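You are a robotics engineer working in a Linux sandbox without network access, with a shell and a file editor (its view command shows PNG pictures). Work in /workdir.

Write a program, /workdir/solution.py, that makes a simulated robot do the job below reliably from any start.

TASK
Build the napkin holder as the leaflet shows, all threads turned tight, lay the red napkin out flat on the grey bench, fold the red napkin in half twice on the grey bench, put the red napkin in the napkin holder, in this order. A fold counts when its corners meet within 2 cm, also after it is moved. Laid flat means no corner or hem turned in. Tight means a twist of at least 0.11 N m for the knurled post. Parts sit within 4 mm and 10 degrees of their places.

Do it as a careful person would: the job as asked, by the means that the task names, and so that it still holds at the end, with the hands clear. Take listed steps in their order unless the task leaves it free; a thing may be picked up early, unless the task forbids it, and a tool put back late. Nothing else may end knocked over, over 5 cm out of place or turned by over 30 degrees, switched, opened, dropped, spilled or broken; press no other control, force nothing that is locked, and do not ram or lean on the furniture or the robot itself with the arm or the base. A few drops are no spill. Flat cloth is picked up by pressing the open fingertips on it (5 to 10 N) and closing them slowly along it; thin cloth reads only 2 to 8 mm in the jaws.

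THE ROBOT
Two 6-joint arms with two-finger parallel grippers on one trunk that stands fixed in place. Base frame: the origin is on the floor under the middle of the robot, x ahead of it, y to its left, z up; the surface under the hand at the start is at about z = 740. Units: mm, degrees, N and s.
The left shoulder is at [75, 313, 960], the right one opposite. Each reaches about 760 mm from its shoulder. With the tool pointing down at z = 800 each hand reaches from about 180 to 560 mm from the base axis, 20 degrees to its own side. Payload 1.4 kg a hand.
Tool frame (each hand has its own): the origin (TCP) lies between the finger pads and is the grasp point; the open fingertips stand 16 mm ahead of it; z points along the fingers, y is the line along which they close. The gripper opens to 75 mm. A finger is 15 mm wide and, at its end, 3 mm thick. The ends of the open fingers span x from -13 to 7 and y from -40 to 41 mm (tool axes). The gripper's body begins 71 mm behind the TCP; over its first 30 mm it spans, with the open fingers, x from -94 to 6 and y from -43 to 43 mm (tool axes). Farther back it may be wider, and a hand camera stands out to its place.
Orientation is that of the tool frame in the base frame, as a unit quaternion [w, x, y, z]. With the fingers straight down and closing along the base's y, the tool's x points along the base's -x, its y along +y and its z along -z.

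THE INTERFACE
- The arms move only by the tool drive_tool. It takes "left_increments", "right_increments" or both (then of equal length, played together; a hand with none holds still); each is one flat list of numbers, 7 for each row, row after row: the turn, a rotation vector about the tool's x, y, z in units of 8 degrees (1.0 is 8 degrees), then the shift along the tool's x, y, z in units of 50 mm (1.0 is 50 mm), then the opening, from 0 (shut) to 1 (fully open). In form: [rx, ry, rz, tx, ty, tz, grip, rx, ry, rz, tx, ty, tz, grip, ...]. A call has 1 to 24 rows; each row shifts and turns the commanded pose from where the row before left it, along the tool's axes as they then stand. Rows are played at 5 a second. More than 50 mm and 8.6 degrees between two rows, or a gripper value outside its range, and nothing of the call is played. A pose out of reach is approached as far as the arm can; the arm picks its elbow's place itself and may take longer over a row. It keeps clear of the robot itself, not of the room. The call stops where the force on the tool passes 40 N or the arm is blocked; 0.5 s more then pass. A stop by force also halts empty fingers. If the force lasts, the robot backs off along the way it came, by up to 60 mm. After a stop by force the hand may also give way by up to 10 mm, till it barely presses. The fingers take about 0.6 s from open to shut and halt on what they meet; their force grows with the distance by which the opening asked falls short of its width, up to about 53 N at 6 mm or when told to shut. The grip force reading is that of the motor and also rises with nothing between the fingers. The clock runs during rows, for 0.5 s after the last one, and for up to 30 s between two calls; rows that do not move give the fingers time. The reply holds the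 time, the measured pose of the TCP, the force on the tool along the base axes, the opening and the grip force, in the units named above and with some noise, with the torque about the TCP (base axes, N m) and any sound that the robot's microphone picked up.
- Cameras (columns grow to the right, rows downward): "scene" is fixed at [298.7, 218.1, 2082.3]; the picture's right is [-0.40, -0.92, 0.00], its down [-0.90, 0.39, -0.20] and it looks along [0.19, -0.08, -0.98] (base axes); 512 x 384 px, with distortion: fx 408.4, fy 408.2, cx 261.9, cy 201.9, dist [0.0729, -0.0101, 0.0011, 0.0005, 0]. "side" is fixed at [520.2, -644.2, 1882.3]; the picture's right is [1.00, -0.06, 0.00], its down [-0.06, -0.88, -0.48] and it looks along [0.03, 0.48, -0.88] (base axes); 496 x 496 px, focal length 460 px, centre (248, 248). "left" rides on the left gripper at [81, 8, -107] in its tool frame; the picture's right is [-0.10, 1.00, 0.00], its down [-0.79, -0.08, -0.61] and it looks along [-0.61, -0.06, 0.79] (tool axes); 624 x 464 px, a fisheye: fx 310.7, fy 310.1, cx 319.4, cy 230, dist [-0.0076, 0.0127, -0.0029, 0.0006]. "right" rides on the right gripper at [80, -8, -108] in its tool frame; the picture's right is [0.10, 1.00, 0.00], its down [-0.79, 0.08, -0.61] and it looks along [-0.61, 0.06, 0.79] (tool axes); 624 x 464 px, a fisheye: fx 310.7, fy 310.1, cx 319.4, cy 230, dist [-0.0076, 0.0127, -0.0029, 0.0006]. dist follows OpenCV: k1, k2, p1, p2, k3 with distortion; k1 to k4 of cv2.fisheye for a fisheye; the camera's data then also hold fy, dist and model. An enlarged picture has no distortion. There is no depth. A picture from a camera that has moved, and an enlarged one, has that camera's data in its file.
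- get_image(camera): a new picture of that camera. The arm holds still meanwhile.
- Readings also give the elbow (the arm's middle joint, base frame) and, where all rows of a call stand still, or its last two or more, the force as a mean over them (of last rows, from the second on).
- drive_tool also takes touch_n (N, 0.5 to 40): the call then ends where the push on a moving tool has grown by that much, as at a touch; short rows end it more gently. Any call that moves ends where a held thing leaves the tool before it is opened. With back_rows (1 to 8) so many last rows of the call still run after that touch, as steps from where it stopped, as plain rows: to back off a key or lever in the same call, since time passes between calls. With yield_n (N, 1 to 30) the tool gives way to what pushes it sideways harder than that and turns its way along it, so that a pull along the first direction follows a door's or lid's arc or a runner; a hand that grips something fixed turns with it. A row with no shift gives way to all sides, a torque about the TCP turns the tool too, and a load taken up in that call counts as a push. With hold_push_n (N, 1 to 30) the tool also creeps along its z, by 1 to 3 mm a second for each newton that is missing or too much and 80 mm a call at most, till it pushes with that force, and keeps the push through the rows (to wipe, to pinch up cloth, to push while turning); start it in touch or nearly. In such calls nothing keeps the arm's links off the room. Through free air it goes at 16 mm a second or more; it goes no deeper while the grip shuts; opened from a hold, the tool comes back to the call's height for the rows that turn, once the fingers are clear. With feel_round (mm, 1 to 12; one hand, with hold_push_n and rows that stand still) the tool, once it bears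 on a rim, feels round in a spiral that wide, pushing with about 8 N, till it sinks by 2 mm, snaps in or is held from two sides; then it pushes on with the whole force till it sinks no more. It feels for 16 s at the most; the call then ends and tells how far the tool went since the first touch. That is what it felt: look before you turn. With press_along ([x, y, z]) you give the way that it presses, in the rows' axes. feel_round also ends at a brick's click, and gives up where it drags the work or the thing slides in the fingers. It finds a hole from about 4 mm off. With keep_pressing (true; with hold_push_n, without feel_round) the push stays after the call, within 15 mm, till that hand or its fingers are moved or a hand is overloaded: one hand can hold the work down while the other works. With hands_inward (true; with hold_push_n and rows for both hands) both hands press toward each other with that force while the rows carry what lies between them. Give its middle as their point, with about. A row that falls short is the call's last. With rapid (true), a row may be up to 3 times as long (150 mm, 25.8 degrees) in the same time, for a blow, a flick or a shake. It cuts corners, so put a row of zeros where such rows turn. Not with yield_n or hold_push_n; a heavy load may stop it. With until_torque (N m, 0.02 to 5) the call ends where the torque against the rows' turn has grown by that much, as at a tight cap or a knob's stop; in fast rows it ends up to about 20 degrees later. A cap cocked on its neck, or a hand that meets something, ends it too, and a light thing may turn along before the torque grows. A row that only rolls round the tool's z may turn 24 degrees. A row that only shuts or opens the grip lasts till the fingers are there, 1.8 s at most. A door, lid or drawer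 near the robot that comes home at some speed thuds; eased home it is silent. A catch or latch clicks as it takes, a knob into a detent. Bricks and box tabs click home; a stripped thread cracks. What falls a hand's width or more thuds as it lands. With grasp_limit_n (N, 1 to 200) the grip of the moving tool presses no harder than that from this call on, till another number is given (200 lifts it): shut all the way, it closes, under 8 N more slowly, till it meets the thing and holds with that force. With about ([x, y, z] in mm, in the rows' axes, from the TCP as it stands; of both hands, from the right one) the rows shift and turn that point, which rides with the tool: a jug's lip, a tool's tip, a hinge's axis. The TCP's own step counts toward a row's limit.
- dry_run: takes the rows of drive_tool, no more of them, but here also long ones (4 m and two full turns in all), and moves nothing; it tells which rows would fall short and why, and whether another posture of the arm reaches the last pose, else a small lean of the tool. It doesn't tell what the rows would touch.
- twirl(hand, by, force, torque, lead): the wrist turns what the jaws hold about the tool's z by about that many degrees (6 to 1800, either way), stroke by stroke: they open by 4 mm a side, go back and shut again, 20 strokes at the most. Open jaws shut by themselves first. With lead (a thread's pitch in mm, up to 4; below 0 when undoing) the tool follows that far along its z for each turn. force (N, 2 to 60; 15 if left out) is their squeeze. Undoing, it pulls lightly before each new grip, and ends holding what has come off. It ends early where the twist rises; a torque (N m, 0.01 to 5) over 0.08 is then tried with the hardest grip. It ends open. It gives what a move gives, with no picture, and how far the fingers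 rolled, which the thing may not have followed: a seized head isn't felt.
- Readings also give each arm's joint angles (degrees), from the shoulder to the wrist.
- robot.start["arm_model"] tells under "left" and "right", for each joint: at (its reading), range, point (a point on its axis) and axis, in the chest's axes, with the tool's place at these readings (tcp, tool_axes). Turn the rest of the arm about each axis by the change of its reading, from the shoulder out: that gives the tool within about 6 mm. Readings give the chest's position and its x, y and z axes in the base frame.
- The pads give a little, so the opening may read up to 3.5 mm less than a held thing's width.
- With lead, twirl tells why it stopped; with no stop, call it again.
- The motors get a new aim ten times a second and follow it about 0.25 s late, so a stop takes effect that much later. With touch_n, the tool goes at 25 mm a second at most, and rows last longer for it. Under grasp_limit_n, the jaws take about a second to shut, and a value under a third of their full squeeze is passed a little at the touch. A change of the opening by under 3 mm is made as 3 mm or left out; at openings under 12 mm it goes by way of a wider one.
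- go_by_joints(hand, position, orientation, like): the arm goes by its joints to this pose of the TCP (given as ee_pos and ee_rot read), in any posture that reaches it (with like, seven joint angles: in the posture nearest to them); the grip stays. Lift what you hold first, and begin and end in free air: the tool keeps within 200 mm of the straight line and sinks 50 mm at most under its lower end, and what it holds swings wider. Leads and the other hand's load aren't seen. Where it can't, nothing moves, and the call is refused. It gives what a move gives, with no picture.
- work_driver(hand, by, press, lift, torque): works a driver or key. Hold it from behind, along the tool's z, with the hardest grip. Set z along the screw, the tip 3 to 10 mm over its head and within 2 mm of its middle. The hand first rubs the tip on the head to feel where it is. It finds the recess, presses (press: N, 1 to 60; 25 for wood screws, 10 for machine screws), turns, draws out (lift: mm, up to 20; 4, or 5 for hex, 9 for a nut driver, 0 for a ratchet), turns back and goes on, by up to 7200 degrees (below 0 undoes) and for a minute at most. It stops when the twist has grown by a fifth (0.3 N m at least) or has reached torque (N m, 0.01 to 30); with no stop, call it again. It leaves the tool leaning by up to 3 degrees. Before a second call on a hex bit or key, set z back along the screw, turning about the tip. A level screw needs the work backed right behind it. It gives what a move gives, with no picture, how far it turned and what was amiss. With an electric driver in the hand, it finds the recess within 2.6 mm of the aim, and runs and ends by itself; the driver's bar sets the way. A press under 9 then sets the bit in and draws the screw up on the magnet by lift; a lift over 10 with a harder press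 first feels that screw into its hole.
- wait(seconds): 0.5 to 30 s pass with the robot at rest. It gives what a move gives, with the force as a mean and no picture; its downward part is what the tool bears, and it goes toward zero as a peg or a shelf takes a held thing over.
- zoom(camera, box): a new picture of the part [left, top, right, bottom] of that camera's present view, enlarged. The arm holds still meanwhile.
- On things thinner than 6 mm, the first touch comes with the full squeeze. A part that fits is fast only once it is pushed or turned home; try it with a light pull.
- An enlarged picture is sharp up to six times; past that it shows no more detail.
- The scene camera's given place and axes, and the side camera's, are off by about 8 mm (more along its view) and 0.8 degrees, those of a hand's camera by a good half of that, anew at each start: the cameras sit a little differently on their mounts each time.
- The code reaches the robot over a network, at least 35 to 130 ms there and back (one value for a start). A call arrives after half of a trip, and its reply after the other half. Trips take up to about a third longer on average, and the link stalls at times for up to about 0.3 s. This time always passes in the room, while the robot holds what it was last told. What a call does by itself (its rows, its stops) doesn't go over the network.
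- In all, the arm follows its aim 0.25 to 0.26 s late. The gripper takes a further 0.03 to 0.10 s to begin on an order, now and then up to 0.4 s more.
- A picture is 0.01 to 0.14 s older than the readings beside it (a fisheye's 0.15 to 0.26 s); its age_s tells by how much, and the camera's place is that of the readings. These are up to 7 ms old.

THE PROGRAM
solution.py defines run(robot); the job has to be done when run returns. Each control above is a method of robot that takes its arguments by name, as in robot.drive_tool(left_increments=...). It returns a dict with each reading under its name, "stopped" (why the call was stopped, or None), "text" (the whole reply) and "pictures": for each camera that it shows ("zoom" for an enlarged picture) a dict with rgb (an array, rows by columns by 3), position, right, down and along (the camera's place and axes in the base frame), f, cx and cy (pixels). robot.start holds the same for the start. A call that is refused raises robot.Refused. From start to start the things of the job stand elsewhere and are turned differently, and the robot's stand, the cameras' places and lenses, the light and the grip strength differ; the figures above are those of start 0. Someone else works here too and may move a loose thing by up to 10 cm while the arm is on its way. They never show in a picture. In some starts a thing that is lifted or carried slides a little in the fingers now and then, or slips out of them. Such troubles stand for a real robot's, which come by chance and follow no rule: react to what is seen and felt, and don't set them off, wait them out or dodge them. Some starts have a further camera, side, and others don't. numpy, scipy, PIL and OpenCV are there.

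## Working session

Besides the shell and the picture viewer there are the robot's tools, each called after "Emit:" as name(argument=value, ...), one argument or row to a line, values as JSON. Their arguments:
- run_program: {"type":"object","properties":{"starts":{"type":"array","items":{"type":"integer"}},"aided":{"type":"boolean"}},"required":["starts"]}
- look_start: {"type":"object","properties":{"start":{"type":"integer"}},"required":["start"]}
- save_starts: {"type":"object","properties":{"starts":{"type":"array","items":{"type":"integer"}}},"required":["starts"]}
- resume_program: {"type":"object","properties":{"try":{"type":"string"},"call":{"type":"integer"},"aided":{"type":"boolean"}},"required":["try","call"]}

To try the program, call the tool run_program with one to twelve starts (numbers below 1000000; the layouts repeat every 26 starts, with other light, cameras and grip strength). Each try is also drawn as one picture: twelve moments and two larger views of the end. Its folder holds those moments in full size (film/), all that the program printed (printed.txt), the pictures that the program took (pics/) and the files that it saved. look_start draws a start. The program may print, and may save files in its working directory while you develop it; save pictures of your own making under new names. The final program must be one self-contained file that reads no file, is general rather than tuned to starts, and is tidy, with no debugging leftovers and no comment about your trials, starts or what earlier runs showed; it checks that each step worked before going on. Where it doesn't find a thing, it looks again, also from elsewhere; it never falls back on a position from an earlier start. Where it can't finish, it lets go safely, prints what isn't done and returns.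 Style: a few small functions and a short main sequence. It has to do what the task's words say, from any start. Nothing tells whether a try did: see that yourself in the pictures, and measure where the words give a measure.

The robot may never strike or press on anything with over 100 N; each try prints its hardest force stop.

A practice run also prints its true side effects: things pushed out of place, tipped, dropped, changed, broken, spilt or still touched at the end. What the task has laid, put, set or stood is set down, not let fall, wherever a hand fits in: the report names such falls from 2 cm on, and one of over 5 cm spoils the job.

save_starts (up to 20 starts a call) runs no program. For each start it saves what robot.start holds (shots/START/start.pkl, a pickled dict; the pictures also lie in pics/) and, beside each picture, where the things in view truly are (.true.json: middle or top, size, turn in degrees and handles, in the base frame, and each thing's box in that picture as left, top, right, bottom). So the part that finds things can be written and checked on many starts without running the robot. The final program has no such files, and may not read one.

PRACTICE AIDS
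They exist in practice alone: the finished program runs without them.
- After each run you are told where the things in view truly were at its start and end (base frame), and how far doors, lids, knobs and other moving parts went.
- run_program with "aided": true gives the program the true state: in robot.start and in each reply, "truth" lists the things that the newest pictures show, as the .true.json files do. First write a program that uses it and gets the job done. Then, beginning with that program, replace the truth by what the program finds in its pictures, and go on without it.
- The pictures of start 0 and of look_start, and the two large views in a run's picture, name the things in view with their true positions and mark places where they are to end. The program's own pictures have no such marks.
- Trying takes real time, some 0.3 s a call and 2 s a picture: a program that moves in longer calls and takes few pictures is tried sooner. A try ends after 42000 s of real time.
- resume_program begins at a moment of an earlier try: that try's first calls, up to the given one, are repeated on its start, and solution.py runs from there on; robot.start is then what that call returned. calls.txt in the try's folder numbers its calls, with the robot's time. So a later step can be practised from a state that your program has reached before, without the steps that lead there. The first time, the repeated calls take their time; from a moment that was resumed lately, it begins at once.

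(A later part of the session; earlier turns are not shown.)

```bash
cd /workdir && sed -n 330,640p src/f_assemble.py
```

```text
    for tool in tools[np.argsort(-merits)[:60:15]]:
        with contextlib.suppress(Mishap):
            return travel(room, left, tool, JAW_SPAN)


def sight_seat(room, part):
    """Correct the pose of a part that is held at its seat; returns the seat's pose as seen with it."""
    (left, hand), kind = room.rig.hands, part.kind
    view, side = hand.picture(), left.picture()
    part.pose = swung(part, view) if kind is RAIL else part.pose
    middle = pose(part.middle, hand.pose)
    place, lookout = Unknown(middle, (3, 0.5, 3), (3, 3, 3)), Unknown(side.tool, 8, 1.5)
    body = [place, inv(middle) @ part.pose]
    holder, above = sight_holder(room, view, [(body, kind.solids)])
    beside = Sight(side, [lookout, left.mount], [holder], HOLDER, above.screens + own_hand(side, [lookout]))
    sights, own = [], []
    for whole in [above] + [beside] * (fit([beside], [lookout], NEAR_SEARCH) > 0.55):
        near = room.rig.zoom(whole.view, np.r_[outskirts(part, 6), carry(room.holder @ part.seat, box((-20, 20), (-20, 20), (0,)))], 104)
        sights += [whole, Sight(near, whole.camera, [holder], HOLDER[:2] + (RIMS if kind is RAIL else HOLDER[2:] + STUDS), whole.screens)]
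        own.append(Sight(near, whole.camera, body, kind.solids, own_hand(view, above.camera) + own_hand(whole.view, whole.camera) + [([holder], HOLDER[1:])]))
    fit(sights + own, [holder, place, lookout], (30, 20, 14, 10, 7, 5, 3, 2))
    trace(sights[1::2] + own, f"seat {np.round([s.matched() / max(20, s.expected) for s in sights + own], 2)}")
    if sum(s.matched() for s in own) > 0.5 * max(20, sum(s.expected for s in own)):
        hand.grasp = inv(hand.pose) @ resolve(body)
    part.pose = hand.pose @ hand.grasp
    seat = min(holder.value @ part.seat @ kind.turns, key=lambda seat: apart(seat, part.pose)[1])
    print("   seen", untwist(inv(seat) @ part.pose), truth_at(room, part, seat))
    return seat


def held_well(hand):
    """Whether the part sits in the fingers about as one of the grips for seating it has it."""
    kind = hand.part.kind
    return hand.grip < kind.last and np.all(np.array(apart(inv(hand.grasp), kind.grips[hand.grip])) < (16, 18))


def over_seat(room, part):
    """Bring the held part close over its seat; returns the seat's pose as the hand sees it."""
    hand, kind = room.rig.right, part.kind
    tools = room.holder @ part.seat @ kind.turns @ inv(hand.grasp)
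    slack = seat_margins(room, part, inv(hand.grasp)[None])[:, 0]
    if kind is POST:
        first = strokes(hand, room.holder @ part.seat)[1]
        liking = -np.array([apart(tool, first)[1] for tool in tools]) / 10
    else:
        liking = unit(at(room.holder) - at(room.holder @ part.seat)) @ -tools[:, :3, 0].T
    seat = room.holder @ part.seat @ kind.turns[np.argmax(np.minimum(slack, 6) + liking)]
    aloft = np.array([moved(seat @ inv(hand.grasp), height * Z) for height in (64, 55, 46)])
    travel(room, hand, aloft[np.argmax(np.minimum(hand.slack(aloft), 1))])
    require(check_grasp(room, hand), f"a {kind.name} has shifted in the right hand")
    watch(room, part, seat)
    for height in (kind.mouth + 18, kind.mouth + 6):
        seat = hover(room, part, seat, height)
    return seat


def hover(room, part, seat, height):
    """Hold a part at a height over its seat, and look at both."""
    hand = room.rig.right
    require(hand.width > 1 and held_well(hand), f"a {part.kind.name} has shifted in the right hand")
    hand.go(moved(seat @ inv(hand.grasp), height * Z), 15)
    hand.settle(moved(seat @ inv(hand.grasp), height * Z))
    return sight_seat(room, part)


def probes(kind):
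    """Changes to a seat's pose at which to try a part, in turn."""
    ring = [pose(radius * turn(Z, a)[:3, 0]) for radius in (1.8, 3.5) for a in range(0, 360, 60)]
    turned = [shift(y=end) @ turn(Z, angle) @ shift(y=-end) for angle in (1, -1) for end in (SOCKET_Y, -SOCKET_Y)]
    along = [shift(y=y) for y in (3, -3, 6, -6)]
    return [np.eye(4)] * 2 + {POST: ring, RAIL: turned + along[:2] + ring[:6], PLATE: along + ring[:6]}[kind]


def push_in(room, part, seat, depth):
    """Lower the held part into its seat, trying round about till its foot gets down to `depth`; returns the aim that holds it there."""
    hand, kind = room.rig.right, part.kind
    tries, heights = probes(kind), {}
    for fresh in range(len(tries)):
        limit = np.clip(max(heights.values(), default=0) - 6, depth, depth + 3 * (kind is not RAIL))
        number = min(heights, key=heights.get) if depth <= min(heights.values(), default=limit) < limit else fresh
        above = moved(seat @ tries[number] @ inv(hand.grasp), (kind.mouth + 2.5) * Z)
        hand.go(above)
        hand.settle(above, 0.5)
        down = moved(hand.aim, -(kind.mouth + 1) * Z)
        hand.follow(hand.line(down, 4) + [hand.pushing(down, -3 * Z, at(hand.grasp))] * 2)
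        heights[number] = part.pose[2, 3] - seat[2, 3] + FLEX * max(0, hand.force[2])
        print("   push", kind.name, number, untwist(inv(seat) @ part.pose), hand.force, round(heights[number], 1), truth_of(room, part))
        centred = moved(down, (at(seat @ tries[number]) - at(part.pose)) * [0.7, 0.7, 0])
        if "snap" in room.rig.heard or (heights[number] < limit and (kind is POST or stands_in(room, part))):
            return centred
        hand.go(moved(down, (kind.mouth + 7) * Z))
        if kind is RAIL or heights[number] < limit or fresh % 3 == 0:
            seat = hover(room, part, seat, kind.mouth + 6)
    hand.go(moved(above, 40 * Z))
    raise Mishap(f"a {kind.name} does not go into its seat")


def stands_in(room, part):
    """Whether the foot of the held part is seen in its seat, and not beside it."""
    seat = sight_seat(room, part)
    ends = box((0,), np.array((-0.5, 0.5)) * np.ptp(part.kind.points[:, 1]), (0,))
    off = carry(inv(seat) @ part.pose, ends) - ends
    print("   stands", off.ravel())
    return norm(off[:, :2]).max() < 6


def strokes(hand, seat):
    """The longest run of poses in which the hand can roll round the head of a post on its seat."""
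    rolls = np.array([seat @ shift(z=54) @ DOWN @ turn(Z, a) for a in np.arange(0, 720, 7.5)])
    good = (hand.slack(rolls) > 2) & (np.abs(hand.joints(rolls)[:, 5]) < 100)
    runs = [list(run) for ok, run in itertools.groupby(range(len(rolls)), good.__getitem__) if ok]
    return rolls[max(runs, key=len, default=[])[:24]]


def screw_on(room, part, seat):
    """Turn a post down its stud till the jaws slip round its head; their squeeze limits the torque."""
    hand, head = room.rig.right, part.kind.widths[0]
    down = push_in(room, part, seat, 7.5)
    stroke = strokes(hand, seat)
    hand.go(down)
    park(room, room.rig.left)
    hand.part, turned, tight = None, 0, False
    while not tight and turned < 2400:
        now = np.argmin([apart(hand.aim, t)[1] for t in stroke])
        if turned == 0 and now < len(stroke) - 4 and apart(hand.aim, stroke[now])[1] < 10:
            hand.follow(stroke[now:])
            turned, now = 7.5 * (len(stroke) - now), len(stroke) - 1
        hand.jaws(head + 11)
        hand.follow([*stroke[now::-3], stroke[0]], rapid=True) if apart(hand.aim, stroke[now])[1] < 10 else travel(room, hand, stroke[0])
        hand.settle(stroke[0], 1.0, 3)
        if hand.jaws(0, grasp_limit_n=SCREW_SQUEEZE if turned < 1200 else 200) < head - 5:
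            raise Mishap("a post came off its stud")
        hand.follow([stroke[1], stroke[2], stroke[2]])
        lag = hand.joints(hand.aim)[5] - hand.joints(hand.pose)[5]
        tight = (room.rig.reply["right_moment"][2] + JOINT_STIFFNESS[5] * (lag - 0.5)) / 2 > TIGHT
        print("   stroke", turned, round(lag, 2), room.rig.reply["right_moment"][2], untwist(inv(stroke[2]) @ hand.pose)[:3])
        hand.follow([stroke[3]] * 2) if tight else hand.follow(stroke[3:], until_torque=0.2)
        turned += apart(stroke[0], hand.pose)[1]
    release(room, hand)
    if not tight:
        raise Failed("a post does not get tight")
    return True


def click_in(room, part, seat):
    """Press a rail down, rocking it a little, till it snaps in."""
    hand = room.rig.right
    down = push_in(room, part, seat, 6.0)
    for force in range(8, 61, 6):
        slid = at(part.pose) - at(seat) + FLEX * hand.force[2] * Z
        if "snap" in room.rig.heard or hand.force[2] > 32 or slid[2] < -8 or norm(slid[:2]) > 12:
            break
        rocking = [moved(down, 2.5 * turn(Z, a)[:3, 0]) for a in (0, 90, 180, 270)] + [down] * 2
        hand.follow([hand.pushing(p, -force * Z, at(hand.grasp)) for p in rocking])
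        print("   press", force, untwist(inv(seat) @ part.pose), hand.force, room.rig.heard)
    if "snap" not in room.rig.heard:
        hand.follow(hand.line(down, 20) + hand.line(moved(down, 50 * Z), 10, down))
        raise Mishap("a rail does not snap in")
    hand.go(moved(down, -2 * Z), 20)
    release(room, hand)
    return True


def slot_in(room, part, seat):
    """Stand the name plate in its slot; tells whether it is seen to sit right once the fingers are open."""
    hand, middle = room.rig.right, part.kind.middle
    hand.go(push_in(room, part, seat, 6.0))
    hand.jaws(hand.width + 10)
    off = inv(sight_seat(room, part)) @ part.pose
    release(room, hand, 0)
    return norm(carry(off, middle) - middle) < 4 and abs(off[2, 1]) < np.sin(np.radians(5))


# ---------------------------------------------------------------- building the holder

LANE = 435.0


def workable(room, holder, spare):
    """Whether the right hand reaches all the empty seats of the holder at this pose, with some mm to spare."""
    hand = room.rig.right
    holder = moved(holder, spare * unit((at(holder) - shoulder(hand.side)) * [1, 1, 0]))
    for part in room.parts:
        if part.kind is POST and not part.fast:
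            if len(strokes(hand, holder @ part.seat)) < 8:
                return False
        elif not part.fast:
            tools = ((holder @ part.seat @ part.kind.turns)[:, None] @ part.kind.grips[:part.kind.last]).reshape(-1, 4, 4)
            good = (np.minimum(hand.slack(tools), hand.slack(moved(tools, 45 * Z))) > 3) & (tools[:, 2, 2] < -0.7)
            if not np.any(good & (trunk_gap(hand, tools, hand_balls(16)) > 5)):
                return False
    return True


def lane(room, holder):
    """The width of bench that is left for the napkin between the holder and the board."""
    return carry(inv(room.bench) @ room.board, BOARD[0].points)[:, 1].min() - carry(inv(room.bench) @ holder, HOLDER[0].points)[:, 1].max()


def dragged(holder, point, by):
    """Where the holder ends when one point of it is dragged."""
    lever = point - at(holder)
    swing = np.degrees(np.cross(lever, by)[2] / (lever[:2] @ lever[:2] + 170 ** 2))
    return pose(point + by) @ turn(Z, swing) @ pose(-point) @ holder


def plan_drag(room):
    """The socket grip, in the holder's frame, and the shortest drag that bring the holder within reach and make room for the napkin."""
    hand = room.rig.right
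    sockets = box((-SOCKET_X, SOCKET_X), (-SOCKET_Y, SOCKET_Y), (HOLDER_TOP + 4,))
    for width, far, way, socket in itertools.product((LANE + 20, LANE - 20, 0), range(20, 181, 15), (180, 160, 200, 140, 220, 120, 240, 100, 260, 80, 280, 0), sockets):
        by = far * turn(Z, way)[:3, 0]
        holder = dragged(room.holder, carry(room.holder, socket), by)
        rim = carry(holder, box(*[np.linspace(-HOLDER_HALF, HOLDER_HALF, 5)] * 2, (8,)))
        free = within(rim, room.bench, BENCH_SIZE / 2 + 25).all() and all(block.distance(rim).min() > -10 for block in room.heap)
        if free and lane(room, holder) > width and workable(room, holder, 22):
            tools = pose(carry(room.holder, socket)) @ attitudes((0, 15)) @ shift(z=-16)
            slack = np.min([hand.slack(t) for t in (tools, backed(tools, LOOK_BACK), moved(tools, by), moved(backed(tools, 45), by))], 0)
            tools = tools[slack > 4]
            tools = tools[room.clearance(hand, tools, 32, other=False) > 1] if len(tools) else tools
            if len(tools):
                inward = unit(at(room.holder) - carry(room.holder, socket))
                return inv(room.holder) @ tools[np.argmax(-tools[:, :3, 0] @ inward - 10 * tools[:, 2, 2])], by
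    raise Failed("the holder cannot be brought within reach")


def drag_holder(room):
    """Pull the holder along by one of its sockets."""
    hand = room.rig.right
    grip, by = plan_drag(room)
    print("   drag", at(grip), by)
    travel(room, hand, backed(room.holder @ grip, LOOK_BACK), 50)
    tool = sight_holder(room, hand.picture())[0].value @ grip
    run_in(hand, tool, 32)
    if 11 < hand.jaws(0) < 20:
        for goal in hand.line(moved(hand.pose, by), 20, hand.pose) + [moved(hand.pose, by)]:
            hand.go(hand.corrected(goal, 0.9, 70), 12)
        place_holder(room, dragged(room.holder, carry(tool, (0, 0, 16)), (at(hand.pose) - at(tool)) * [1, 1, 0]))
        hand.go(hand.pose)
    release(room, hand, 16)
    hand.go(backed(hand.aim, 30), opening=50)
    sight_holder(room, hand.picture(), reaches=WIDE_SEARCH)


def fit_step(room, part):
    """Take the next step with a part, from whichever hand has it."""
    left, right = room.rig.hands
    if not workable(room, room.holder, -4 if right.part or left.part else 4):
        if right.part:
            put_down(room, right)
        drag_holder(room)
    elif not left.part and not right.part:
        pick_up(room, first_to_take(room, part))
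    elif part not in (left.part, right.part):
        put_down(room, left if left.part else right)
    elif left.part:
        pass_on(room, part)
    elif not held_well(right):
        put_down(room, right)
    else:
        room.rig.heard = ""
        part.fast = {POST: screw_on, RAIL: click_in, PLATE: slot_in}[part.kind](room, part, over_seat(room, part))
        place_holder(room, room.holder)
    return part.fast


def find_again(room, part):
    """Look anew at the bench and at the part; a held one that gives trouble is laid down, to be taken afresh."""
    relocate(room)
    for hand in room.rig.hands:
        if hand.part and check_grasp(room, hand) and room.mishaps % 3:
            return
        if hand.part:
            return put_down(room, hand)
    search(room, part)


def persist(room, what, step, recover, most=10):
    """Take steps till one tells that the thing is done; after a mishap, recover first."""
    room.mishaps, amiss = 0, False
    for _ in range(3 * most):
        try:
            if amiss:
                recover()
            amiss = False
            if step():
                return
        except Mishap as mishap:
            print(f"Trying again: {mishap}.")
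            room.mishaps, amiss = room.mishaps + 1, True
        if room.mishaps > most:
            break
        checkpoint(room, what)
    raise Failed(f"I could not {what}")


def build_holder(room):
    """Fit the parts in the leaflet's order."""
    list_parts(room)
    for part in room.parts[:2]:
        persist(room, "find both posts", lambda: search(room, part) or True, lambda: relocate(room), 3)
    if lane(room, room.holder) < LANE:
        persist(room, "make room", lambda: drag_holder(room) or True, lambda: relocate(room))
    for part in room.parts:
        persist(room, f"fit a {part.kind.name}", lambda: fit_step(room, part), lambda: find_again(room, part))
```

```bash
cd /workdir && cat src/d_survey.py; cat tests/edgelab.py tests/stow2.py; cat dev/stowmap.py
```

```text
# ---------------------------------------------------------------- finding the bench and boards, and calibrating

WIDE_SEARCH, NEAR_SEARCH, FINE_SEARCH = (50, 35, 25, 18, 12, 8, 5, 3, 2), (16, 11, 8, 5, 3, 2), (6, 4, 3, 2)


class Plan:
    """A picture redrawn as seen from straight above, for one height."""

    def __init__(self, view, z, low, high, cell):
        self.low, self.cell = np.array(low[:2], float), cell
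        self.points = np.dstack(np.meshgrid(np.arange(low[0], high[0], cell), np.arange(low[1], high[1], cell), [z], indexing="ij"))
        pixels = view.project(self.points)
        self.seen = view.inside(pixels)
        self.rgb = sample(view.rgb, pixels)
        self.logs = np.log(cv2.GaussianBlur(self.rgb.astype(np.float32), (0, 0), 0.8) + 20)

    def cells(self, points):
        return (np.asarray(points)[..., :2] - self.low) / self.cell

    def place(self, cells):
        return self.low + np.asarray(cells) * self.cell


def best_rectangle(plan, score, half, band, yaws):
    """The flat pose of the rectangle that has the highest scores just inside and the lowest just outside."""
    span = int((norm(half) + band) / plan.cell) + 1
    grid = np.dstack(np.mgrid[-span:span + 1, -span:span + 1]) * plan.cell
    best = (-np.inf, None)
    for yaw in yaws:
        over = (np.abs(grid @ turn(Z, yaw)[:2, :2]) - half).max(-1)
        kernel = np.float32(-np.sign(over) * (np.abs(over) < band))
        match = cv2.filter2D(np.float32(score * plan.seen), -1, kernel, borderType=cv2.BORDER_CONSTANT)
        cell = np.unravel_index(match.argmax(), match.shape)
        if match[cell] > best[0]:
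            best = (match[cell], flat_pose(*plan.place(cell), yaw))
    return best[1]


def within(points, centre, half):
    return (np.abs(carry(inv(centre), points)[..., :2]) < half).all(-1)


def find_bench(view):
    """The bench is a cooler grey than the walls and the floor."""
    plan = Plan(view, BENCH_Z, (-300, -1400), (1400, 1000), 10.0)
    light, warmth = plan.logs.mean(-1), plan.logs[..., 0] - plan.logs[..., 2]
    plain = plan.seen & (light > np.median(light[plan.seen]) - 0.45) & (np.abs(warmth - np.median(warmth[plan.seen])) < 0.2)
    around = ndimage.uniform_filter(warmth * plain, 21) / np.maximum(ndimage.uniform_filter(1.0 * plain, 21), 1e-3)
    return best_rectangle(plan, np.clip(around - warmth, -0.03, 0.03) * plain, BENCH_SIZE / 2, 50, range(-60, 61, 3))


def bench_colours(plan, bench):
    """Redness, yellowness and lightness, relative to the bench's grey."""
    logs = plan.logs - np.median(plan.logs[plan.seen & within(plan.points, bench, BENCH_SIZE / 2)], axis=0)
    return logs[..., 0] - logs[..., 1], logs[..., 1] - logs[..., 2], logs.mean(-1)


def own_hand(view, camera):
    """The looking hand, as a screen that hides things."""
    return [(camera[:1], gripper(view.width))] if view.hand else []


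def oriented(view, guess, turns, mark, look, before):
    """Of the turns of a board that look alike, the one nearest to how it stood, or with its mark where the picture has it."""
    options = [guess @ turn(Z, a) for a in turns]
    if before is not None:
        return min(options, key=lambda option: apart(option, before)[1])
    scores = [np.sort(sample(tone(view, look), view.project(carry(t, mark))[None])[0])[-len(mark) // 3:].mean() for t in options]
    return options[int(np.argmax(scores))]


SLOT_MARK = box(np.linspace(-30, 30, 7), (SLOT_Y - 3, SLOT_Y, SLOT_Y + 3), (SLOT_TOP - 2,))
STAND_MARK = box(np.linspace(-30, 30, 7), (-132, -128, -124), (25, 35, 45))


def sight_boards(room):
    """For the holder and the parts board, how well the scene camera shows it, and its pose."""
    view = room.rig.overview()
    plan = Plan(view, BENCH_Z + 8, (-200, -1100), (1000, 900), 5.0)
    red, yellow, _ = bench_colours(plan, room.bench)
    wood = (yellow > 0.2) & (red > 0.05) & (red < 1.3 * yellow) & within(plan.points, room.bench, BENCH_SIZE / 2)
    holder = best_rectangle(plan, wood, np.full(2, HOLDER_HALF), 40, range(0, 90, 2))
    board = best_rectangle(plan, wood & ~within(plan.points, holder, HOLDER_HALF + 20), BOARD_HALF, 40, range(0, 180, 2))
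    found = []
    for guess, shape, *marks in ((holder, HOLDER, (0, 90, 180, 270), SLOT_MARK, "dark", room.holder),
                                 (board, BOARD, (0, 180), STAND_MARK, "teal", room.board)):
        near = room.rig.zoom(view, carry(guess, shape[0].points * 1.2))
        place = Unknown(oriented(near, guess, *marks), (8, 8, 0), (0, 0, 3))
        camera = Unknown(near.pose, (0, 0, 15), 0)
        sight = Sight(near, [camera], [place], shape)
        found.append((fit([sight], [place, camera], WIDE_SEARCH[3:]), place.value))
        trace(sight, f"{found[-1][0]:.2f}")
    return found


def find_boards(room):
    """The poses of the holder and the parts board; the arms are moved where they hide them."""
    found = []
    for inward in (False, True):
        for hand in room.rig.hands:
            travel(room, hand, shift(240, 130 * hand.side, 990) @ turn(Z, -25 * hand.side) @ DOWN if inward else park_pose(room, hand))
        found.append(sight_boards(room))
        shares, places = zip(*(max(options, key=lambda option: option[0]) for options in zip(*found)))
        if min(shares) > 0.85:
            break
    return places


def calibrate_mount(hand, views):
    """Find how the camera sits on the hand from the fingers' outlines."""
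    mount = Unknown(hand.mount, 4.0, 0.3)
    if fit([Sight(v, [mount], [], gripper(v.width, "dark")) for v in views], [mount], WIDE_SEARCH[1:]) < 0.5:
        raise Failed(f"the {hand.name} camera does not show the fingers")
    hand.mount = mount.value


class Calibration:
    """Joint offsets of both arms, the scene camera's pose and the boards' places, from sightings of the boards."""

    def __init__(self, room):
        self.room, self.sightings = room, []
        self.guesses = (room.holder, room.board, room.rig.scene_pose)
        self.x = np.zeros(30)
        self.spread = np.r_[[0.7, 0.9, 0.9, 4, 3, 3, 18, 14, 8] * 2, [25, 25, 3] * 2, [6, 6, 9, 0.6, 0.6, 0.6]]

    def add(self, view, name, reaches=WIDE_SEARCH):
        hand, shape = view.hand, {"holder": HOLDER, "board": BOARD}[name]
        camera = Unknown(view.tool if hand else view.pose, 15 if hand else 25, 4 if hand else 1.5)
        chain = [camera, hand.mount] if hand else [camera]
        sight = Sight(view, chain, [getattr(self.room, name)], shape, own_hand(view, chain))
        share = fit([sight], [camera], reaches)
        trace(sight, f"{name} {share:.2f}")
        if share < (0.8 if hand else 0.6):
            return False
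        slop = np.diag(np.square([0.8] * 3 + [0.15] * 3 if hand else [0.3] * 3 + [0.02] * 3))
        self.sightings.append((hand, hand and inverse(hand.side, hand.read), name, inv(getattr(self.room, name)) @ camera.value,
                               np.linalg.inv(np.linalg.cholesky(camera.covariance + slop))))
        self.solve()
        return True

    def add_scene(self):
        rig = self.room.rig
        for name in ("holder", "board"):
            self.add(rig.zoom(rig.overview(), carry(getattr(self.room, name), box((-170, 170), (-170, 170), (0,)))), name, WIDE_SEARCH[2:])

    def unpack(self, x):
        x = x * self.spread
        arms = {hand: (x[9 * i:9 * i + 6], x[9 * i + 6:9 * i + 9]) for i, hand in enumerate(self.room.rig.hands)}
        boards = {name: self.guesses[i] @ flat_pose(*x[18 + 3 * i:21 + 3 * i], z=0) for i, name in enumerate(("holder", "board"))}
        return arms, boards, self.guesses[2] @ twist(x[24:])

    def errors(self, x):
        arms, boards, scene = self.unpack(x)
        out = [x]
        for hand, joints, name, seen, weight in self.sightings:
            camera = moved(forward(hand.side, joints + arms[hand][0]), arms[hand][1]) if hand else scene
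            error = weight @ untwist(inv(boards[name] @ seen) @ camera)
            out.append(error / (1 + error @ error / 25) ** 0.25)
        return np.concatenate(out)

    def solve(self):
        self.x = least_squares(self.errors, self.x, method="lm", xtol=1e-3, ftol=1e-3).x
        arms, boards, self.room.rig.scene_pose = self.unpack(self.x)
        self.room.holder, self.room.board = boards["holder"], boards["board"]
        for hand, (offsets, base) in arms.items():
            hand.offsets, hand.base = offsets, base


def varied_lookouts(room, hand, point, distances, count):
    """Poses that see the point from above, with joint angles as unlike each other as can be."""
    tools = lookouts(room, hand, point, distances, 880)
    steep = -gaze_of(hand, tools, point)[:, 2] if len(tools) else np.zeros(0)
    tools = tools[steep > min(0.75, steep.max(initial=0) - 0.1)]
    joints, chosen = hand.joints(tools) * [2, 1, 1, 1, 1, 0.5], []
    gaps = np.full(len(tools), np.inf)
    while len(chosen) < min(count, len(tools)):
        chosen.append(int(gaps.argmax()) if chosen else int(norm(joints - joints.mean(0)).argmin()))
        gaps = np.minimum(gaps, norm(joints - joints[chosen[-1]]))
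    return tools[sorted(chosen, key=lambda i: joints[i, 5])]


def survey(room):
    """Find the bench, the holder and the parts board, and calibrate arms and cameras on them."""
    rig = room.rig
    room.bench = find_bench(View(rig.robot.start["pictures"]["scene"]))
    room.holder, room.board = find_boards(room)
    calibration = Calibration(room)
    for hand, own, far in ((rig.right, "holder", "board"), (rig.left, "board", "holder")):
        views = [look_at(room, hand, at(getattr(room, own)), 380, lowest=900)]
        for opening in (40, JAW_SPAN):
            hand.jaws(opening)
            views.append(hand.picture())
        calibrate_mount(hand, views)
        good = 0
        for name, distances, count in ((own, (300, 400), 6), (far, (450, 560), 2)):
            for tool in varied_lookouts(room, hand, at(getattr(room, name)), distances, count):
                with contextlib.suppress(Failed):
                    travel(room, hand, tool)
                good += calibration.add(hand.picture(), name, WIDE_SEARCH if good < 3 else NEAR_SEARCH)
        if good < 3:
            raise Failed(f"the {hand.name} camera does not show the boards")
        park(room, hand)
    calibration.add_scene()
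VAR = [(50, 66, 7, 0), (50, 66, 7, 1), (32, 48, 7, 1), (60, 74, 7, 1)]
D, OPEN, PRESS, STILL = VAR[(run_no() - 79) % len(VAR)]
def press_and_close(rig, openings):
    rests = {h: moved(h.aim, -6 * Z) for h in openings}
    rig.drive({h: [(h.pushing(r, -s * PRESS * Z, FINGERTIPS), OPEN) for s in (0, 0.5, 1, 1)] for h, r in rests.items()})
    ws = [*np.arange(OPEN - 6, 11, -6), 0, 0]; way = np.r_[rig.inward, 0]
    at_ = lambda r, w: moved(r, STILL * (OPEN - max(w, 5)) / 2 * way)
    rig.drive({h: [(h.pushing(at_(r, w), -PRESS * Z, FINGERTIPS) @ shift(0.6 * (i % 2)), w) for i, w in enumerate(ws)] for h, r in rests.items()})
    sweep(rig, {h: [at_(r, 0)] * 2 for h, r in rests.items()}, 15)
    snap(rig.room, 'pinch', ['left', 'right']); say('   pinch', [h.width for h in rig.hands], carry(inv(rig.frame), tcs(rig.room)).round().astype(int).tolist())
def edge_drape(room, c, inward):
    frame, size = c.rectangle(); k = np.abs(inward @ frame[:2, :2]).argmax(); inward = frame[:2, k] * np.sign(frame[:2, k] @ inward); along = square_to(inward)
    ps = []
    for s in (1, -1):
        line = c.centre + s * along * (187 / 2 - 20) - np.arange(140)[::-1, None] * inward
        edge = line[np.argmax(c.read(c.depth, line) > 0)]
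        ps.append(Pinch(edge + (D - OPEN / 2) * inward, -inward, opening=OPEN, exact=False))
    room.rig.inward, room.rig.room = inward, room
    return fold_drape(room, ps)
@guard
def run(robot):
    room, _ = restore(robot, '078_start3', 146); relink(room); say(D, OPEN, PRESS, STILL)
    c = look(room, 'f2'); tag[0] = 's0'
    d = edge_drape(room, c, X[:2]); room.rig.frame = d.start; mark(c, d); d.width -= 4; say('   start', carry(inv(d.start), c.tc).round().astype(int).tolist()); d.play(c)
    c = look(room, 's0'); say(f's0 {pair_gaps(c.tc)[-1]} {c.rectangle()[1].round()} {offs(d, c.tc)}')
@guard
def run(robot):
    room, _ = restore(robot, '074_start3', 109); relink(room); story = []
    try:
        c = look(room, 't'); tag[0] = 'f2'
        d = plan_fold(room, c, np.array([.5, -.87])); mark(c, d); d.width -= 4; d.play(c)
        c = look(room, 'f2'); story.append(f'f2 {pair_gaps(c.tc)[-1]} {c.rectangle()[1].round()} {offs(d, c.tc)}')
    finally: say(' | '.join(story))
from built import *
import lib,time
lib.print=lambda *a,**k:None
room=built(9); room.heap=[]; room.clutter=[]; room.board=flat_pose(500,450,0)
pin=[Pinch(np.array([320.,130+s*76]),-X[:2],opening=66) for s in (1,-1)]
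for x in (380,440,500):
  for y in (-110,-160,-210,-260):
    out=[]
    for yaw in range(-60,46,15):
        place_holder(room,flat_pose(x,y,yaw)); d=Drape(room,[[p] for p in pin],X[:2],room.holder@shift(-58,0,14),STOW_PULL).plan(); out.append(f'{min(d.cost,999):4.0f}')
    print(x,y,*out)
```

```bash
cd /workdir && ls runs | tail -12; cat runs/079*/log.txt | cut -c1-220; echo; cat runs/078*/log.txt | cut -c1-220; cat tests/fold4.py; ls tests; cat dev/built.py
```

```text
069_start3
070_start3
071_start3
072_start3
073_start3
074_start3
075_start3
076_start3
077_start3
078_start3
079_start3
080_start3
50 66 7 0
[checkpoint f2: call 148]
f2 open 0.26 share 0.26: sim 246 real 1 call 148
   plan 14 [('left', [325.0, 68.0], 83, [20, 29, 35]), ('right', [308.0, -89.0], -97, [20, 29, 36])] [317.   0. 742.]
   start [[183, -79, -1], [165, -90, 0], [158, -96, -1], [161, -89, 5]]
   pinch [2.7, 3.1] [[170, -75, 0], [155, -85, -1], [150, -91, -1], [153, -82, 7]]
   pinched 1.5 [('left', 2.7), ('right', 3.1)]
   lift None [2.7, 3.1]
   hang [[263, -67, 48], [264, -76, 51], [264, -77, 45], [276, -72, 69]]
   pull None
   down None [2.7, 3.1]
   down [[159, -63, 2], [153, -75, 0], [153, -80, -1], [143, -71, 4]]
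[checkpoint s0: call 173]
s0 open 0.26 share 0.25: sim 297 real 202 call 173
s0 19 [194. 195.] [[161, -67, 3], [155, -78, 0], [154, -83, -1], [144, -75, 4]]

[checkpoint t: call 111]
t open 0.51 share 0.51: sim 184 real 1 call 111
   plan 15 [('left', [399.0, 97.0], 115, [20, 29, 35]), ('right', [466.0, -39.0], -65, [20, 30, 36])] [317.   0. 742.]
   seen left [-1 -3] 0.95073813 0.86993408203125
   pinched 1.5 [('left', 3.1)]
   after left 0.1
   before right 4.9
   pinched 1.5 [('right', 2.7)]
   after right 1.4
   lift None [3.1, 2.7]
   hang [[253, -88, 23], [228, -94, 38], [222, -93, 37], [271, -88, 46]]
   pull None
   down None [3.4, 2.7]
   down [[172, -108, 0], [151, -118, 0], [144, -123, -1], [148, -116, 6]]
[checkpoint f2: call 146]
f2 open 0.26 share 0.26: sim 246 real 219 call 146
f2 30 [194. 203.] [[172, -108, -1], [153, -117, 0], [146, -123, -1], [149, -116, 5]]
def pair_gaps(tc):
    return sorted(gaps(tc))
@guard
def run(robot):
    room = unbuilt(robot); story = []; neat = False
    try:
        for k in range(8):
            c = look(room, f'r{k}'); story.append(f'{c.open}')
            if flat_corners(c) is not None: story.append('FLAT'); break
            if k == 7: return
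            try:
                d = plan_spread(room, c, not neat or c.share > 0.8); mark(c, d); neat = d.pull is HEM_PULL
                story.append(('N' if neat else 'r') + str(len(d.grips))); d.play(c)
            except Mishap as e:
                print(e); story.append(f'[{str(e)[:22]}]'); room.mishaps += 1
        room.mishaps = 0
        d = plan_fold(room, c, False); mark(c, d); d.play(c)
        c = look(room, 'f1'); story.append(f'f1 {pair_gaps(c.tc)[:2]} {c.rectangle()[1].round()}')
        plan_turn(room, c).play(c)
        c = look(room, 't'); story.append(f't {pair_gaps(c.tc)[:2]} {c.rectangle()[1].round()}')
        d = plan_fold(room, c, True); mark(c, d); d.play(c)
        c = look(room, 'f2'); story.append(f'f2 {pair_gaps(c.tc)} {c.rectangle()[1].round()}')
    finally: say(' '.join(story))
air1.py
asm1.py
asm2.py
calib.py
close.py
cloth0.py
cloth1.py
cloth2.py
cloth3.py
cloth_common.py
common.py
common_old.py
dry1.py
dry2.py
dry3.py
edgelab.py
find1.py
flat1.py
flat2.py
flat3.py
flat4.py
fling1.py
fold1.py
fold2.py
fold3.py
fold4.py
fold5.py
hang.py
look3.py
meetlab.py
pinch1.py
pinch2.py
pinchlab.py
shake1.py
spread1.py
stow1.py
stow2.py
survey.py
twolab.py
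twolab1.py
twolab2.py
from util import *
import glob,re
BUILT={4:('052',464),2:('052',459),13:('052',575),0:('052',519),20:('053',463),1:('053',576),3:('053',849),5:('053',507),6:('053',549),9:('050',498),10:('054',470),12:('054',478),17:('054',527),22:('054',558),23:('055',605),25:('055',568),15:('056',430),11:('057',477),7:('057',486),8:('058',581),14:('058',984),19:('058',589),16:('058',553),21:('058',492),24:('058',490)}
def built(i):
    r,n=BUILT[i]; room=ck(f'{r}_start{i}',n); room.mishaps=0; room.chance=np.random.default_rng(0); return room
def floor_map(room,k=0.35):
    pts=np.dstack(np.meshgrid(np.arange(100,950,1/k),np.arange(-760,720,1/k),[745.],indexing='ij'))
    im=np.full(pts.shape,255,np.uint8); im[within(pts,room.bench,BENCH_SIZE/2)]=200
    im[within(pts,room.holder,HOLDER_HALF)]=(220,170,90); im[within(pts,room.board,BOARD_HALF)]=(200,150,70)
    for b in room.heap: im[b.distance(pts)<0]=(220,90,90)
    for b in room.clutter: im[b.distance(pts)<0]=(60,160,160) if b.half[2]<100 else (90,90,200)
    for x in (270,640): im[int((x-100)*k)]=0
    return im
if __name__=='__main__':
    ims=[];lab=[]
    for i in sorted(BUILT):
        try: ims.append(floor_map(built(i),0.25)); lab.append(str(i))
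        except Exception as e: print(i,repr(e))
    mont(ims,'/workdir/a.png',5,1,lab)
```

```bash
cd /workdir && grep -n "^def \|^class " src/e_parts.py && sed -n '/^def find_clutter/,/^def [a-z_]*(.*):$/p' src/e_parts.py | head -60; sed -n '/^def relocate/,/^$/p;/^def place_holder/,/^$/p;/^def bench_plan/,/^$/p' src/e_parts.py; cat src/a_zshapes.py | head -50; cat build.py
```

```text
5:def grips_along(place, width, spins=(0,), leans=(0,), depth=4.0):
11:class Kind:
27:def post_kind():
39:def rail_wire():
48:def rail_kind():
58:def plate_kind():
71:class Part:
86:def list_parts(room):
97:def shaded(plan, view, balls):
107:def bench_plan(room, view, z, cell):
117:def disc(radius):
121:def heap_blocks(plan, mask, height):
132:def find_clutter(room):
146:def template(kind, lying, ray, cell):
158:def likeness(room, plan, look):
168:def spots(room, part, view):
189:def bedded(room, kind, where):
204:def screens(room, view, camera, but):
213:def outskirts(part, margin):
217:def enlarge(room, view, part, margin):
221:def match(room, part, near, mm, degrees, axes=np.eye(4)):
242:def measure(room, part, view, mm, degrees, axes=np.eye(4), least=0.62):
251:def sight_board(room, view):
260:def right_way_up(view, plate):
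266:def spot(room, part, view, whole):
281:def search(room, part):
304:def place_holder(room, seen):
311:def place_board(room, board):
318:def relocate(room):
def find_clutter(room):
    """Note the napkin's heap and whatever else stands on the bench as obstacles."""
    plan = bench_plan(room, room.rig.overview(), BENCH_Z, 5.0)
    room.grey = np.median(plan.logs[plan.seen], 0)
    red, yellow, light = bench_colours(plan, room.bench)
    rough = ndimage.maximum_filter(light, 3) - ndimage.minimum_filter(light, 3)
    free = ndimage.binary_erosion(plan.seen, iterations=4) & ~within(plan.points, room.holder, HOLDER_HALF + 15)
    free &= ~within(plan.points, room.board, BOARD_HALF + 15)
    napkin, teal = free & (red > 0.3) & (red > 1.8 * yellow), free & (red < -0.2)
    others = free & ((np.hypot(red, yellow) > 0.2) | (rough > 0.22)) & ~ndimage.binary_dilation(napkin | teal, iterations=5)
    room.heap = heap_blocks(plan, napkin, 34)
    room.clutter = heap_blocks(plan, teal, 90) + heap_blocks(plan, others, 280)


def template(kind, lying, ray, cell):
def bench_plan(room, view, z, cell):
    """A plan of the bench top, in which what the arms hide counts as unseen."""
    corners = carry(room.bench, box(*np.outer(BENCH_SIZE / 2, (-1, 1)), (0,)))
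    shown = view.on_level(box((0, view.size[0] - 1), (0, view.size[1] - 1), (0,))[:, :2], z) if view.hand is None else corners
    plan = Plan(view, z, np.maximum(corners.min(0), shown.min(0)), np.minimum(corners.max(0), shown.max(0)), cell)
    arms = np.concatenate([arm_balls(hand, hand.pose) for hand in room.rig.hands if hand is not view.hand])
    plan.seen &= within(plan.points, room.bench, BENCH_SIZE / 2 - 4) & ~shaded(plan, view, arms)
    return plan

def place_holder(room, seen):
    room.holder = flat_pose(*at(seen)[:2], heading(seen[:3, 0]))
    for part in room.parts:
        if part.fast:
            part.pose = room.holder @ part.seat

def relocate(room):
    """Look anew at the whole bench, where things may have been moved."""
    holder, board = find_boards(room)
    if np.any(np.array(apart(holder, room.holder)) > (8, 2)):
        place_holder(room, holder)
    if np.any(np.array(apart(board, room.board)) > (8, 2.5)):
        place_board(room, board)
    park(room, *room.rig.hands)
    find_clutter(room)


# ---------------------------------------------------------------- shapes

FINGERTIPS = np.array([0.0, 0.0, 16.0])
FINGER_TIP = np.array([[6.0, 0.3, 16], [-5.7, 0.3, 16], [6.0, 2.8, 16], [-5.7, 2.8, 16], [6.55, 0.3, 12.1], [6.55, 3.2, 12.1],
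                       [6.56, 0.3, -11.3], [6.56, 7.4, -11.3], [-26.8, 0.3, -11.3]])
FINGER_ROOT = np.r_[FINGER_TIP[-3:], [[6.7, 5.1, -53], [6.7, 24.8, -53], [-52.4, 5.1, -44.1]]]


def gripper(width, look=None):
    """The hand as its own camera sees it."""
    fingers = [Solid((part + [0, width / 2, 0]) * [1, s, 1], look) for s in (1, -1) for part in (FINGER_TIP, FINGER_ROOT)]
    return fingers + [Solid(box((-60, 10), (-width / 2 - 32, width / 2 + 32), (-100, -52)))]


BENCH_SIZE = np.array([790.0, 1190.0])
HOLDER_HALF, HOLDER_TOP = 142.0, 12.0
BOARD_HALF, BOARD_TOP = np.array([75.0, 150.0]), 9.0
SOCKET_X, SOCKET_Y, SOCKET_TOP = 131.0, 81.0, 25.0
STUD_X, STUD_Y, STUD_TOP = 60.0, 131.0, 22.0
SLOT_Y, SLOT_TOP = -130.5, 25.0

HOLDER = ([Solid(box((-HOLDER_HALF, HOLDER_HALF), (-HOLDER_HALF, HOLDER_HALF), (4, HOLDER_TOP)), "wood", hides=False),
           Solid(box((-40, 40), (SLOT_Y - 6.5, SLOT_Y + 6.5), (HOLDER_TOP, SLOT_TOP)), "dark")]
          + [Solid(rod((x, y, HOLDER_TOP), (x, y, SOCKET_TOP), 8, 8))
             for x in (-SOCKET_X, SOCKET_X) for y in (-SOCKET_Y, SOCKET_Y)])
STUDS = [Solid(np.r_[rod((x, STUD_Y, HOLDER_TOP), (x, STUD_Y, STUD_TOP - 1), 3), rod((x, STUD_Y, STUD_TOP - 1), (x, STUD_Y, STUD_TOP), 2)], "metal")
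         for x in (-STUD_X, STUD_X)]
RIMS = [Solid(rod((x, y, SOCKET_TOP - 0.3), (x, y, SOCKET_TOP), 6.8), "metal") for x in (-SOCKET_X, SOCKET_X) for y in (-SOCKET_Y, SOCKET_Y)]
BOARD = [Solid(box((-BOARD_HALF[0], BOARD_HALF[0]), (-BOARD_HALF[1], BOARD_HALF[1]), (0, BOARD_TOP)), "wood", hides=False)]
BOARD += [Solid(rod((x, y, BOARD_TOP), (x, y, 31), 9, 8)) for x in (-35, 35) for y in (-22, 140)]
BOARD += [Solid(box((-24, 24), (-135, -121), (BOARD_TOP, 22)))]


class Block:
    """An obstacle: a box about a pose, grown by a radius."""

    def __init__(self, centre, half, radius=0.0):
        self.back, self.half, self.radius = inv(centre), np.asarray(half, float), radius
        self.centre, self.reach = at(centre), norm(self.half) + radius

    def distance(self, points):
        over = np.abs(carry(self.back, points)) - self.half
        return norm(np.maximum(over, 0)) + np.minimum(over.max(-1), 0) - self.radius


def capsule(a, b, radius):
    a, b = np.asarray(a, float), np.asarray(b, float)
    return Block(frame((a + b) / 2, b - a, np.eye(3)[np.abs(b - a).argmin()]), (0, 0, norm(b - a) / 2), radius)
"""build.py [test.py]: concatenate src/*.py (+ dev tail + test) into solution.py"""
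import sys,glob
src=''.join(open(f).read() for f in sorted(glob.glob('/workdir/src/*.py')))
open('/workdir/dev/lib.py','w').write(src)
if len(sys.argv)>1:
    src+=open('/workdir/dev/devtail.py').read()+'\n'+''.join(open(f).read()+'\n' for f in sys.argv[1:])
compile(src,'solution.py','exec')
open('/workdir/solution.py','w').write(src)
```

```bash
cd /workdir && ./py - <<'E'
from sub import sub
sub('h_handling.py','''"place closing cost skew exact even opening late", defaults=(0.0, 0.0, True, False, PINCH_OPENING, False))''',
 '''"place closing cost skew exact even opening late press pace", defaults=(0.0, 0.0, True, False, PINCH_OPENING, False, 12.0, 5.0))''')
sub('h_handling.py','PINCH_OPENING, PINCH_PRESS = 42.0, 12.0','PINCH_OPENING, PRE_LIFT = 42.0, 32.0')
sub('h_handling.py','moved(hand.aim, 32 * Z)] for hand in shifts','moved(hand.aim, PRE_LIFT * Z)] for hand in shifts')
sub('h_handling.py','        press_and_close(rig, openings)\n','        press_and_close(rig, {hand: pinch for hand, (_, pinch) in targets.items()})\n')
sub('h_handling.py','''def press_and_close(rig, openings):''','''def press_and_close(rig, pinches):''')
sub('h_handling.py','''    rests = {hand: moved(hand.aim, -6 * Z) for hand in openings}
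    pressed = {hand: [hand.pushing(rest, -share * PINCH_PRESS * Z, FINGERTIPS) for share in (0, 0.3, 0.6, 1, 1)] for hand, rest in rests.items()}
    rig.drive({hand: [(tool, openings[hand]) for tool in tools] for hand, tools in pressed.items()})
    if rig.drive({hand: [(tools[-1] @ shift(0.6 * (i % 2)), width) for i, width in enumerate([*np.arange(openings[hand] - 5, 11, -5), 0, 0])]
                  for hand, tools in pressed.items()}):''','''    rests = {hand: moved(hand.aim, -6 * Z) for hand in pinches}
    pressed = {hand: [hand.pushing(rest, -share * pinches[hand].press * Z, FINGERTIPS) for share in (0, 0.3, 0.6, 1, 1)] for hand, rest in rests.items()}
    widths = {hand: [*np.arange(hand.opening, 11, -pinch.pace)[1:], 0, 0] for hand, pinch in pinches.items()}
    rig.drive({hand: [(tool, hand.opening) for tool in tools] for hand, tools in pressed.items()})
    if rig.drive({hand: [(tools[-1] @ shift(0.6 * (i % 2)), width) for i, width in enumerate(widths[hand])] for hand, tools in pressed.items()}):''')
sub('i_napkin.py','def middle_pinch(cloth, middle, inward, inset, opening=PINCH_OPENING, late=False):','def middle_pinch(cloth, middle, inward, inset, opening=PINCH_OPENING, late=False, press=12.0, pace=5.0):')
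sub('i_napkin.py','even=True, opening=opening, late=late)','even=True, opening=opening, late=late, press=press, pace=pace)')
sub('i_napkin.py','kinds = ((28, 70, True), (14, 52)) if second','kinds = FOLD_KINDS if second')
sub('i_napkin.py','SIDE_INSET = 11.0\n','SIDE_INSET = 11.0\nFOLD_KINDS = ((28, 70, True), (14, 52))\n')
E
cat > tests/stow2.py <<'E'
VAR = [(32, 70, 7, 5), (32, 70, 7, 11), (50, 60, 7, 11), (50, 70, 12, 20)]
PRE_LIFT, _o, _p, _s = VAR[(run_no() - 81) % len(VAR)]
FOLD_KINDS = ((28, _o, True, _p, _s), (14, 52))
_pc = press_and_close
def press_and_close(rig, pinches):
    late = any(p.late for p in pinches.values())
    if late: snap(rig.room, 'pre', ['right', 'left']); say('   pre', carry(inv(rig.frame), tcs(rig.room)).round().astype(int).tolist())
    _pc(rig, pinches)
    if late: snap(rig.room, 'post', ['right', 'left']); say('   post', carry(inv(rig.frame), tcs(rig.room)).round().astype(int).tolist(), [h.width for h in rig.hands])
@guard
def run(robot):
    room, _ = restore(robot, '074_start3', 109); relink(room); story = [str((PRE_LIFT, _o, _p, _s))]
    try:
        c = look(room, 't'); tag[0] = 'f2'
        d = plan_fold(room, c, np.array([.5, -.87])); mark(c, d); d.width -= 4
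        room.rig.room, room.rig.frame = room, d.start; say('   start', carry(inv(d.start), c.tc).round().astype(int).tolist()); d.play(c)
        c = look(room, 'f2'); story.append(f'f2 {pair_gaps(c.tc)[-1]} {c.rectangle()[1].round()} {offs(d, c.tc)}')
    finally: say(' | '.join(story))
E
python3 build.py tests/cloth_common.py tests/stow2.py
```

```text
(no output)
```

Emit:
resume_program(
  try="074_start3",
  call=109,
  aided=true,
)

```text
start 3: the program ran to its end; ended at 249 s after 41 calls; force stops 0; side effects: none; picture: runs/081_start3/film.png
truly, at the start (base frame, mm): napkin holder middle [508.0, -368.0, 752.0], turned 42.0 degrees; name plate middle [340.0, 391.0, 769.0], turned -103.0 degrees; wire rail middle [527.0, 383.0, 778.0], turned -103.0 degrees; knurled post middle [647.0, 407.0, 751.0], turned 43.0 degrees; wire rail middle [510.0, 315.0, 778.0], turned -103.0 degrees; knurled post middle [386.0, 378.0, 760.0], turned -58.0 degrees; red napkin middle [506.0, -6.0, 759.0], its own corners [[539.0, 16.0, 741.0], [593.0, -76.0, 742.0], [491.0, -103.0, 741.0], [377.0, 105.0, 741.0]], 24% lying open; grey bench top [648.0, -20.0, 740.0], turned -90.0 degrees; napkin holder top [508.0, -368.0, 752.0], turned 42.0 degrees; rail board middle [465.0, 361.0, 755.0], turned -103.0 degrees
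truly, at the end (base frame, mm): napkin holder middle [508.0, -368.0, 752.0], turned 42.0 degrees; name plate middle [340.0, 391.0, 769.0], turned -103.0 degrees; wire rail middle [527.0, 383.0, 778.0], turned -103.0 degrees; knurled post middle [647.0, 407.0, 751.0], turned 43.0 degrees; wire rail middle [510.0, 315.0, 778.0], turned -103.0 degrees; knurled post middle [386.0, 378.0, 760.0], turned -58.0 degrees; red napkin middle [405.0, -15.0, 743.0], its own corners [[505.0, -98.0, 741.0], [478.0, -107.0, 742.0], [477.0, -114.0, 741.0], [483.0, -109.0, 746.0]], 26% lying open; grey bench top [648.0, -20.0, 740.0], turned -90.0 degrees; napkin holder top [508.0, -368.0, 752.0], turned 42.0 degrees; rail board middle [465.0, 361.0, 755.0], turned -103.0 degrees
   start [[190, -89, 3], [-182, -92, -1], [-189, -93, -1], [184, -94, 7]]
   pre [[187, -65, 2], [-181, -79, -1], [-187, -79, -1], [181, -70, 7]]
   post [[157, -89, 2], [-149, -100, -1], [-153, -101, -1], [151, -91, 7]] [3.1, 3.1]
(32, 70, 7, 5) | f2 32 [192. 205.] [[183, -99, -1], [156, -108, 0], [155, -115, -1], [161, -110, 4]]
```

Emit:
resume_program(
  try="074_start3",
  call=109,
  aided=true,
)

```text
start 3: the program ran to its end; ended at 248 s after 41 calls; force stops 0; side effects: none; picture: runs/082_start3/film.png
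truly, at the start (base frame, mm): napkin holder middle [508.0, -368.0, 752.0], turned 42.0 degrees; name plate middle [340.0, 391.0, 769.0], turned -103.0 degrees; wire rail middle [527.0, 383.0, 778.0], turned -103.0 degrees; knurled post middle [647.0, 407.0, 751.0], turned 43.0 degrees; wire rail middle [510.0, 315.0, 778.0], turned -103.0 degrees; knurled post middle [386.0, 378.0, 760.0], turned -58.0 degrees; red napkin middle [506.0, -6.0, 759.0], its own corners [[539.0, 16.0, 741.0], [593.0, -76.0, 742.0], [491.0, -103.0, 741.0], [377.0, 105.0, 741.0]], 24% lying open; grey bench top [648.0, -20.0, 740.0], turned -90.0 degrees; napkin holder top [508.0, -368.0, 752.0], turned 42.0 degrees; rail board middle [465.0, 361.0, 755.0], turned -103.0 degrees
truly, at the end (base frame, mm): napkin holder middle [508.0, -368.0, 752.0], turned 42.0 degrees; name plate middle [340.0, 391.0, 769.0], turned -103.0 degrees; wire rail middle [527.0, 383.0, 778.0], turned -103.0 degrees; knurled post middle [647.0, 407.0, 751.0], turned 43.0 degrees; wire rail middle [510.0, 315.0, 778.0], turned -103.0 degrees; knurled post middle [386.0, 378.0, 760.0], turned -58.0 degrees; red napkin middle [401.0, -14.0, 743.0], its own corners [[496.0, -101.0, 741.0], [476.0, -109.0, 742.0], [469.0, -117.0, 741.0], [477.0, -110.0, 749.0]], 26% lying open; grey bench top [648.0, -20.0, 740.0], turned -90.0 degrees; napkin holder top [508.0, -368.0, 752.0], turned 42.0 degrees; rail board middle [465.0, 361.0, 755.0], turned -103.0 degrees
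   start [[190, -89, 3], [-182, -92, -1], [-189, -93, -1], [184, -94, 7]]
   pre [[184, -68, 3], [-183, -80, -1], [-189, -80, -1], [178, -73, 7]]
   post [[157, -89, 2], [-149, -105, -1], [-154, -106, -1], [145, -94, 7]] [3.1, 3.1]
(32, 70, 7, 11) | f2 31 [193. 203.] [[174, -102, -1], [154, -110, 0], [147, -118, -1], [155, -111, 7]]
```

Emit:
resume_program(
  try="074_start3",
  call=109,
  aided=true,
)

```text
start 3: the program ran to its end; ended at 266 s after 54 calls; force stops 0; side effects: none; picture: runs/083_start3/film.png
truly, at the start (base frame, mm): napkin holder middle [508.0, -368.0, 752.0], turned 42.0 degrees; name plate middle [340.0, 391.0, 769.0], turned -103.0 degrees; wire rail middle [527.0, 383.0, 778.0], turned -103.0 degrees; knurled post middle [647.0, 407.0, 751.0], turned 43.0 degrees; wire rail middle [510.0, 315.0, 778.0], turned -103.0 degrees; knurled post middle [386.0, 378.0, 760.0], turned -58.0 degrees; red napkin middle [506.0, -6.0, 759.0], its own corners [[539.0, 16.0, 741.0], [593.0, -76.0, 742.0], [491.0, -103.0, 741.0], [377.0, 105.0, 741.0]], 24% lying open; grey bench top [648.0, -20.0, 740.0], turned -90.0 degrees; napkin holder top [508.0, -368.0, 752.0], turned 42.0 degrees; rail board middle [465.0, 361.0, 755.0], turned -103.0 degrees
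truly, at the end (base frame, mm): napkin holder middle [508.0, -368.0, 752.0], turned 42.0 degrees; name plate middle [340.0, 391.0, 769.0], turned -103.0 degrees; wire rail middle [527.0, 383.0, 778.0], turned -103.0 degrees; knurled post middle [647.0, 407.0, 751.0], turned 43.0 degrees; wire rail middle [510.0, 315.0, 778.0], turned -103.0 degrees; knurled post middle [386.0, 378.0, 760.0], turned -58.0 degrees; red napkin middle [421.0, 33.0, 749.0], its own corners [[558.0, 22.0, 746.0], [452.0, 71.0, 747.0], [492.0, -80.0, 741.0], [495.0, -73.0, 741.0]], 30% lying open; grey bench top [648.0, -20.0, 740.0], turned -90.0 degrees; napkin holder top [508.0, -368.0, 752.0], turned 42.0 degrees; rail board middle [465.0, 361.0, 755.0], turned -103.0 degrees
   start [[190, -89, 3], [-182, -92, -1], [-189, -93, -1], [184, -94, 7]]
   pre [[182, -37, 3], [-185, -68, -1], [-191, -69, -1], [175, -42, 7]]
   post [[182, -36, 2], [-180, -72, -1], [-173, -80, -1], [168, -46, 7]] [1.7, 1.7]
(50, 60, 7, 11) | f2 156 [225. 252.] [[236, 21, 4], [130, 70, 5], [170, -81, -1], [173, -74, -1]]
```

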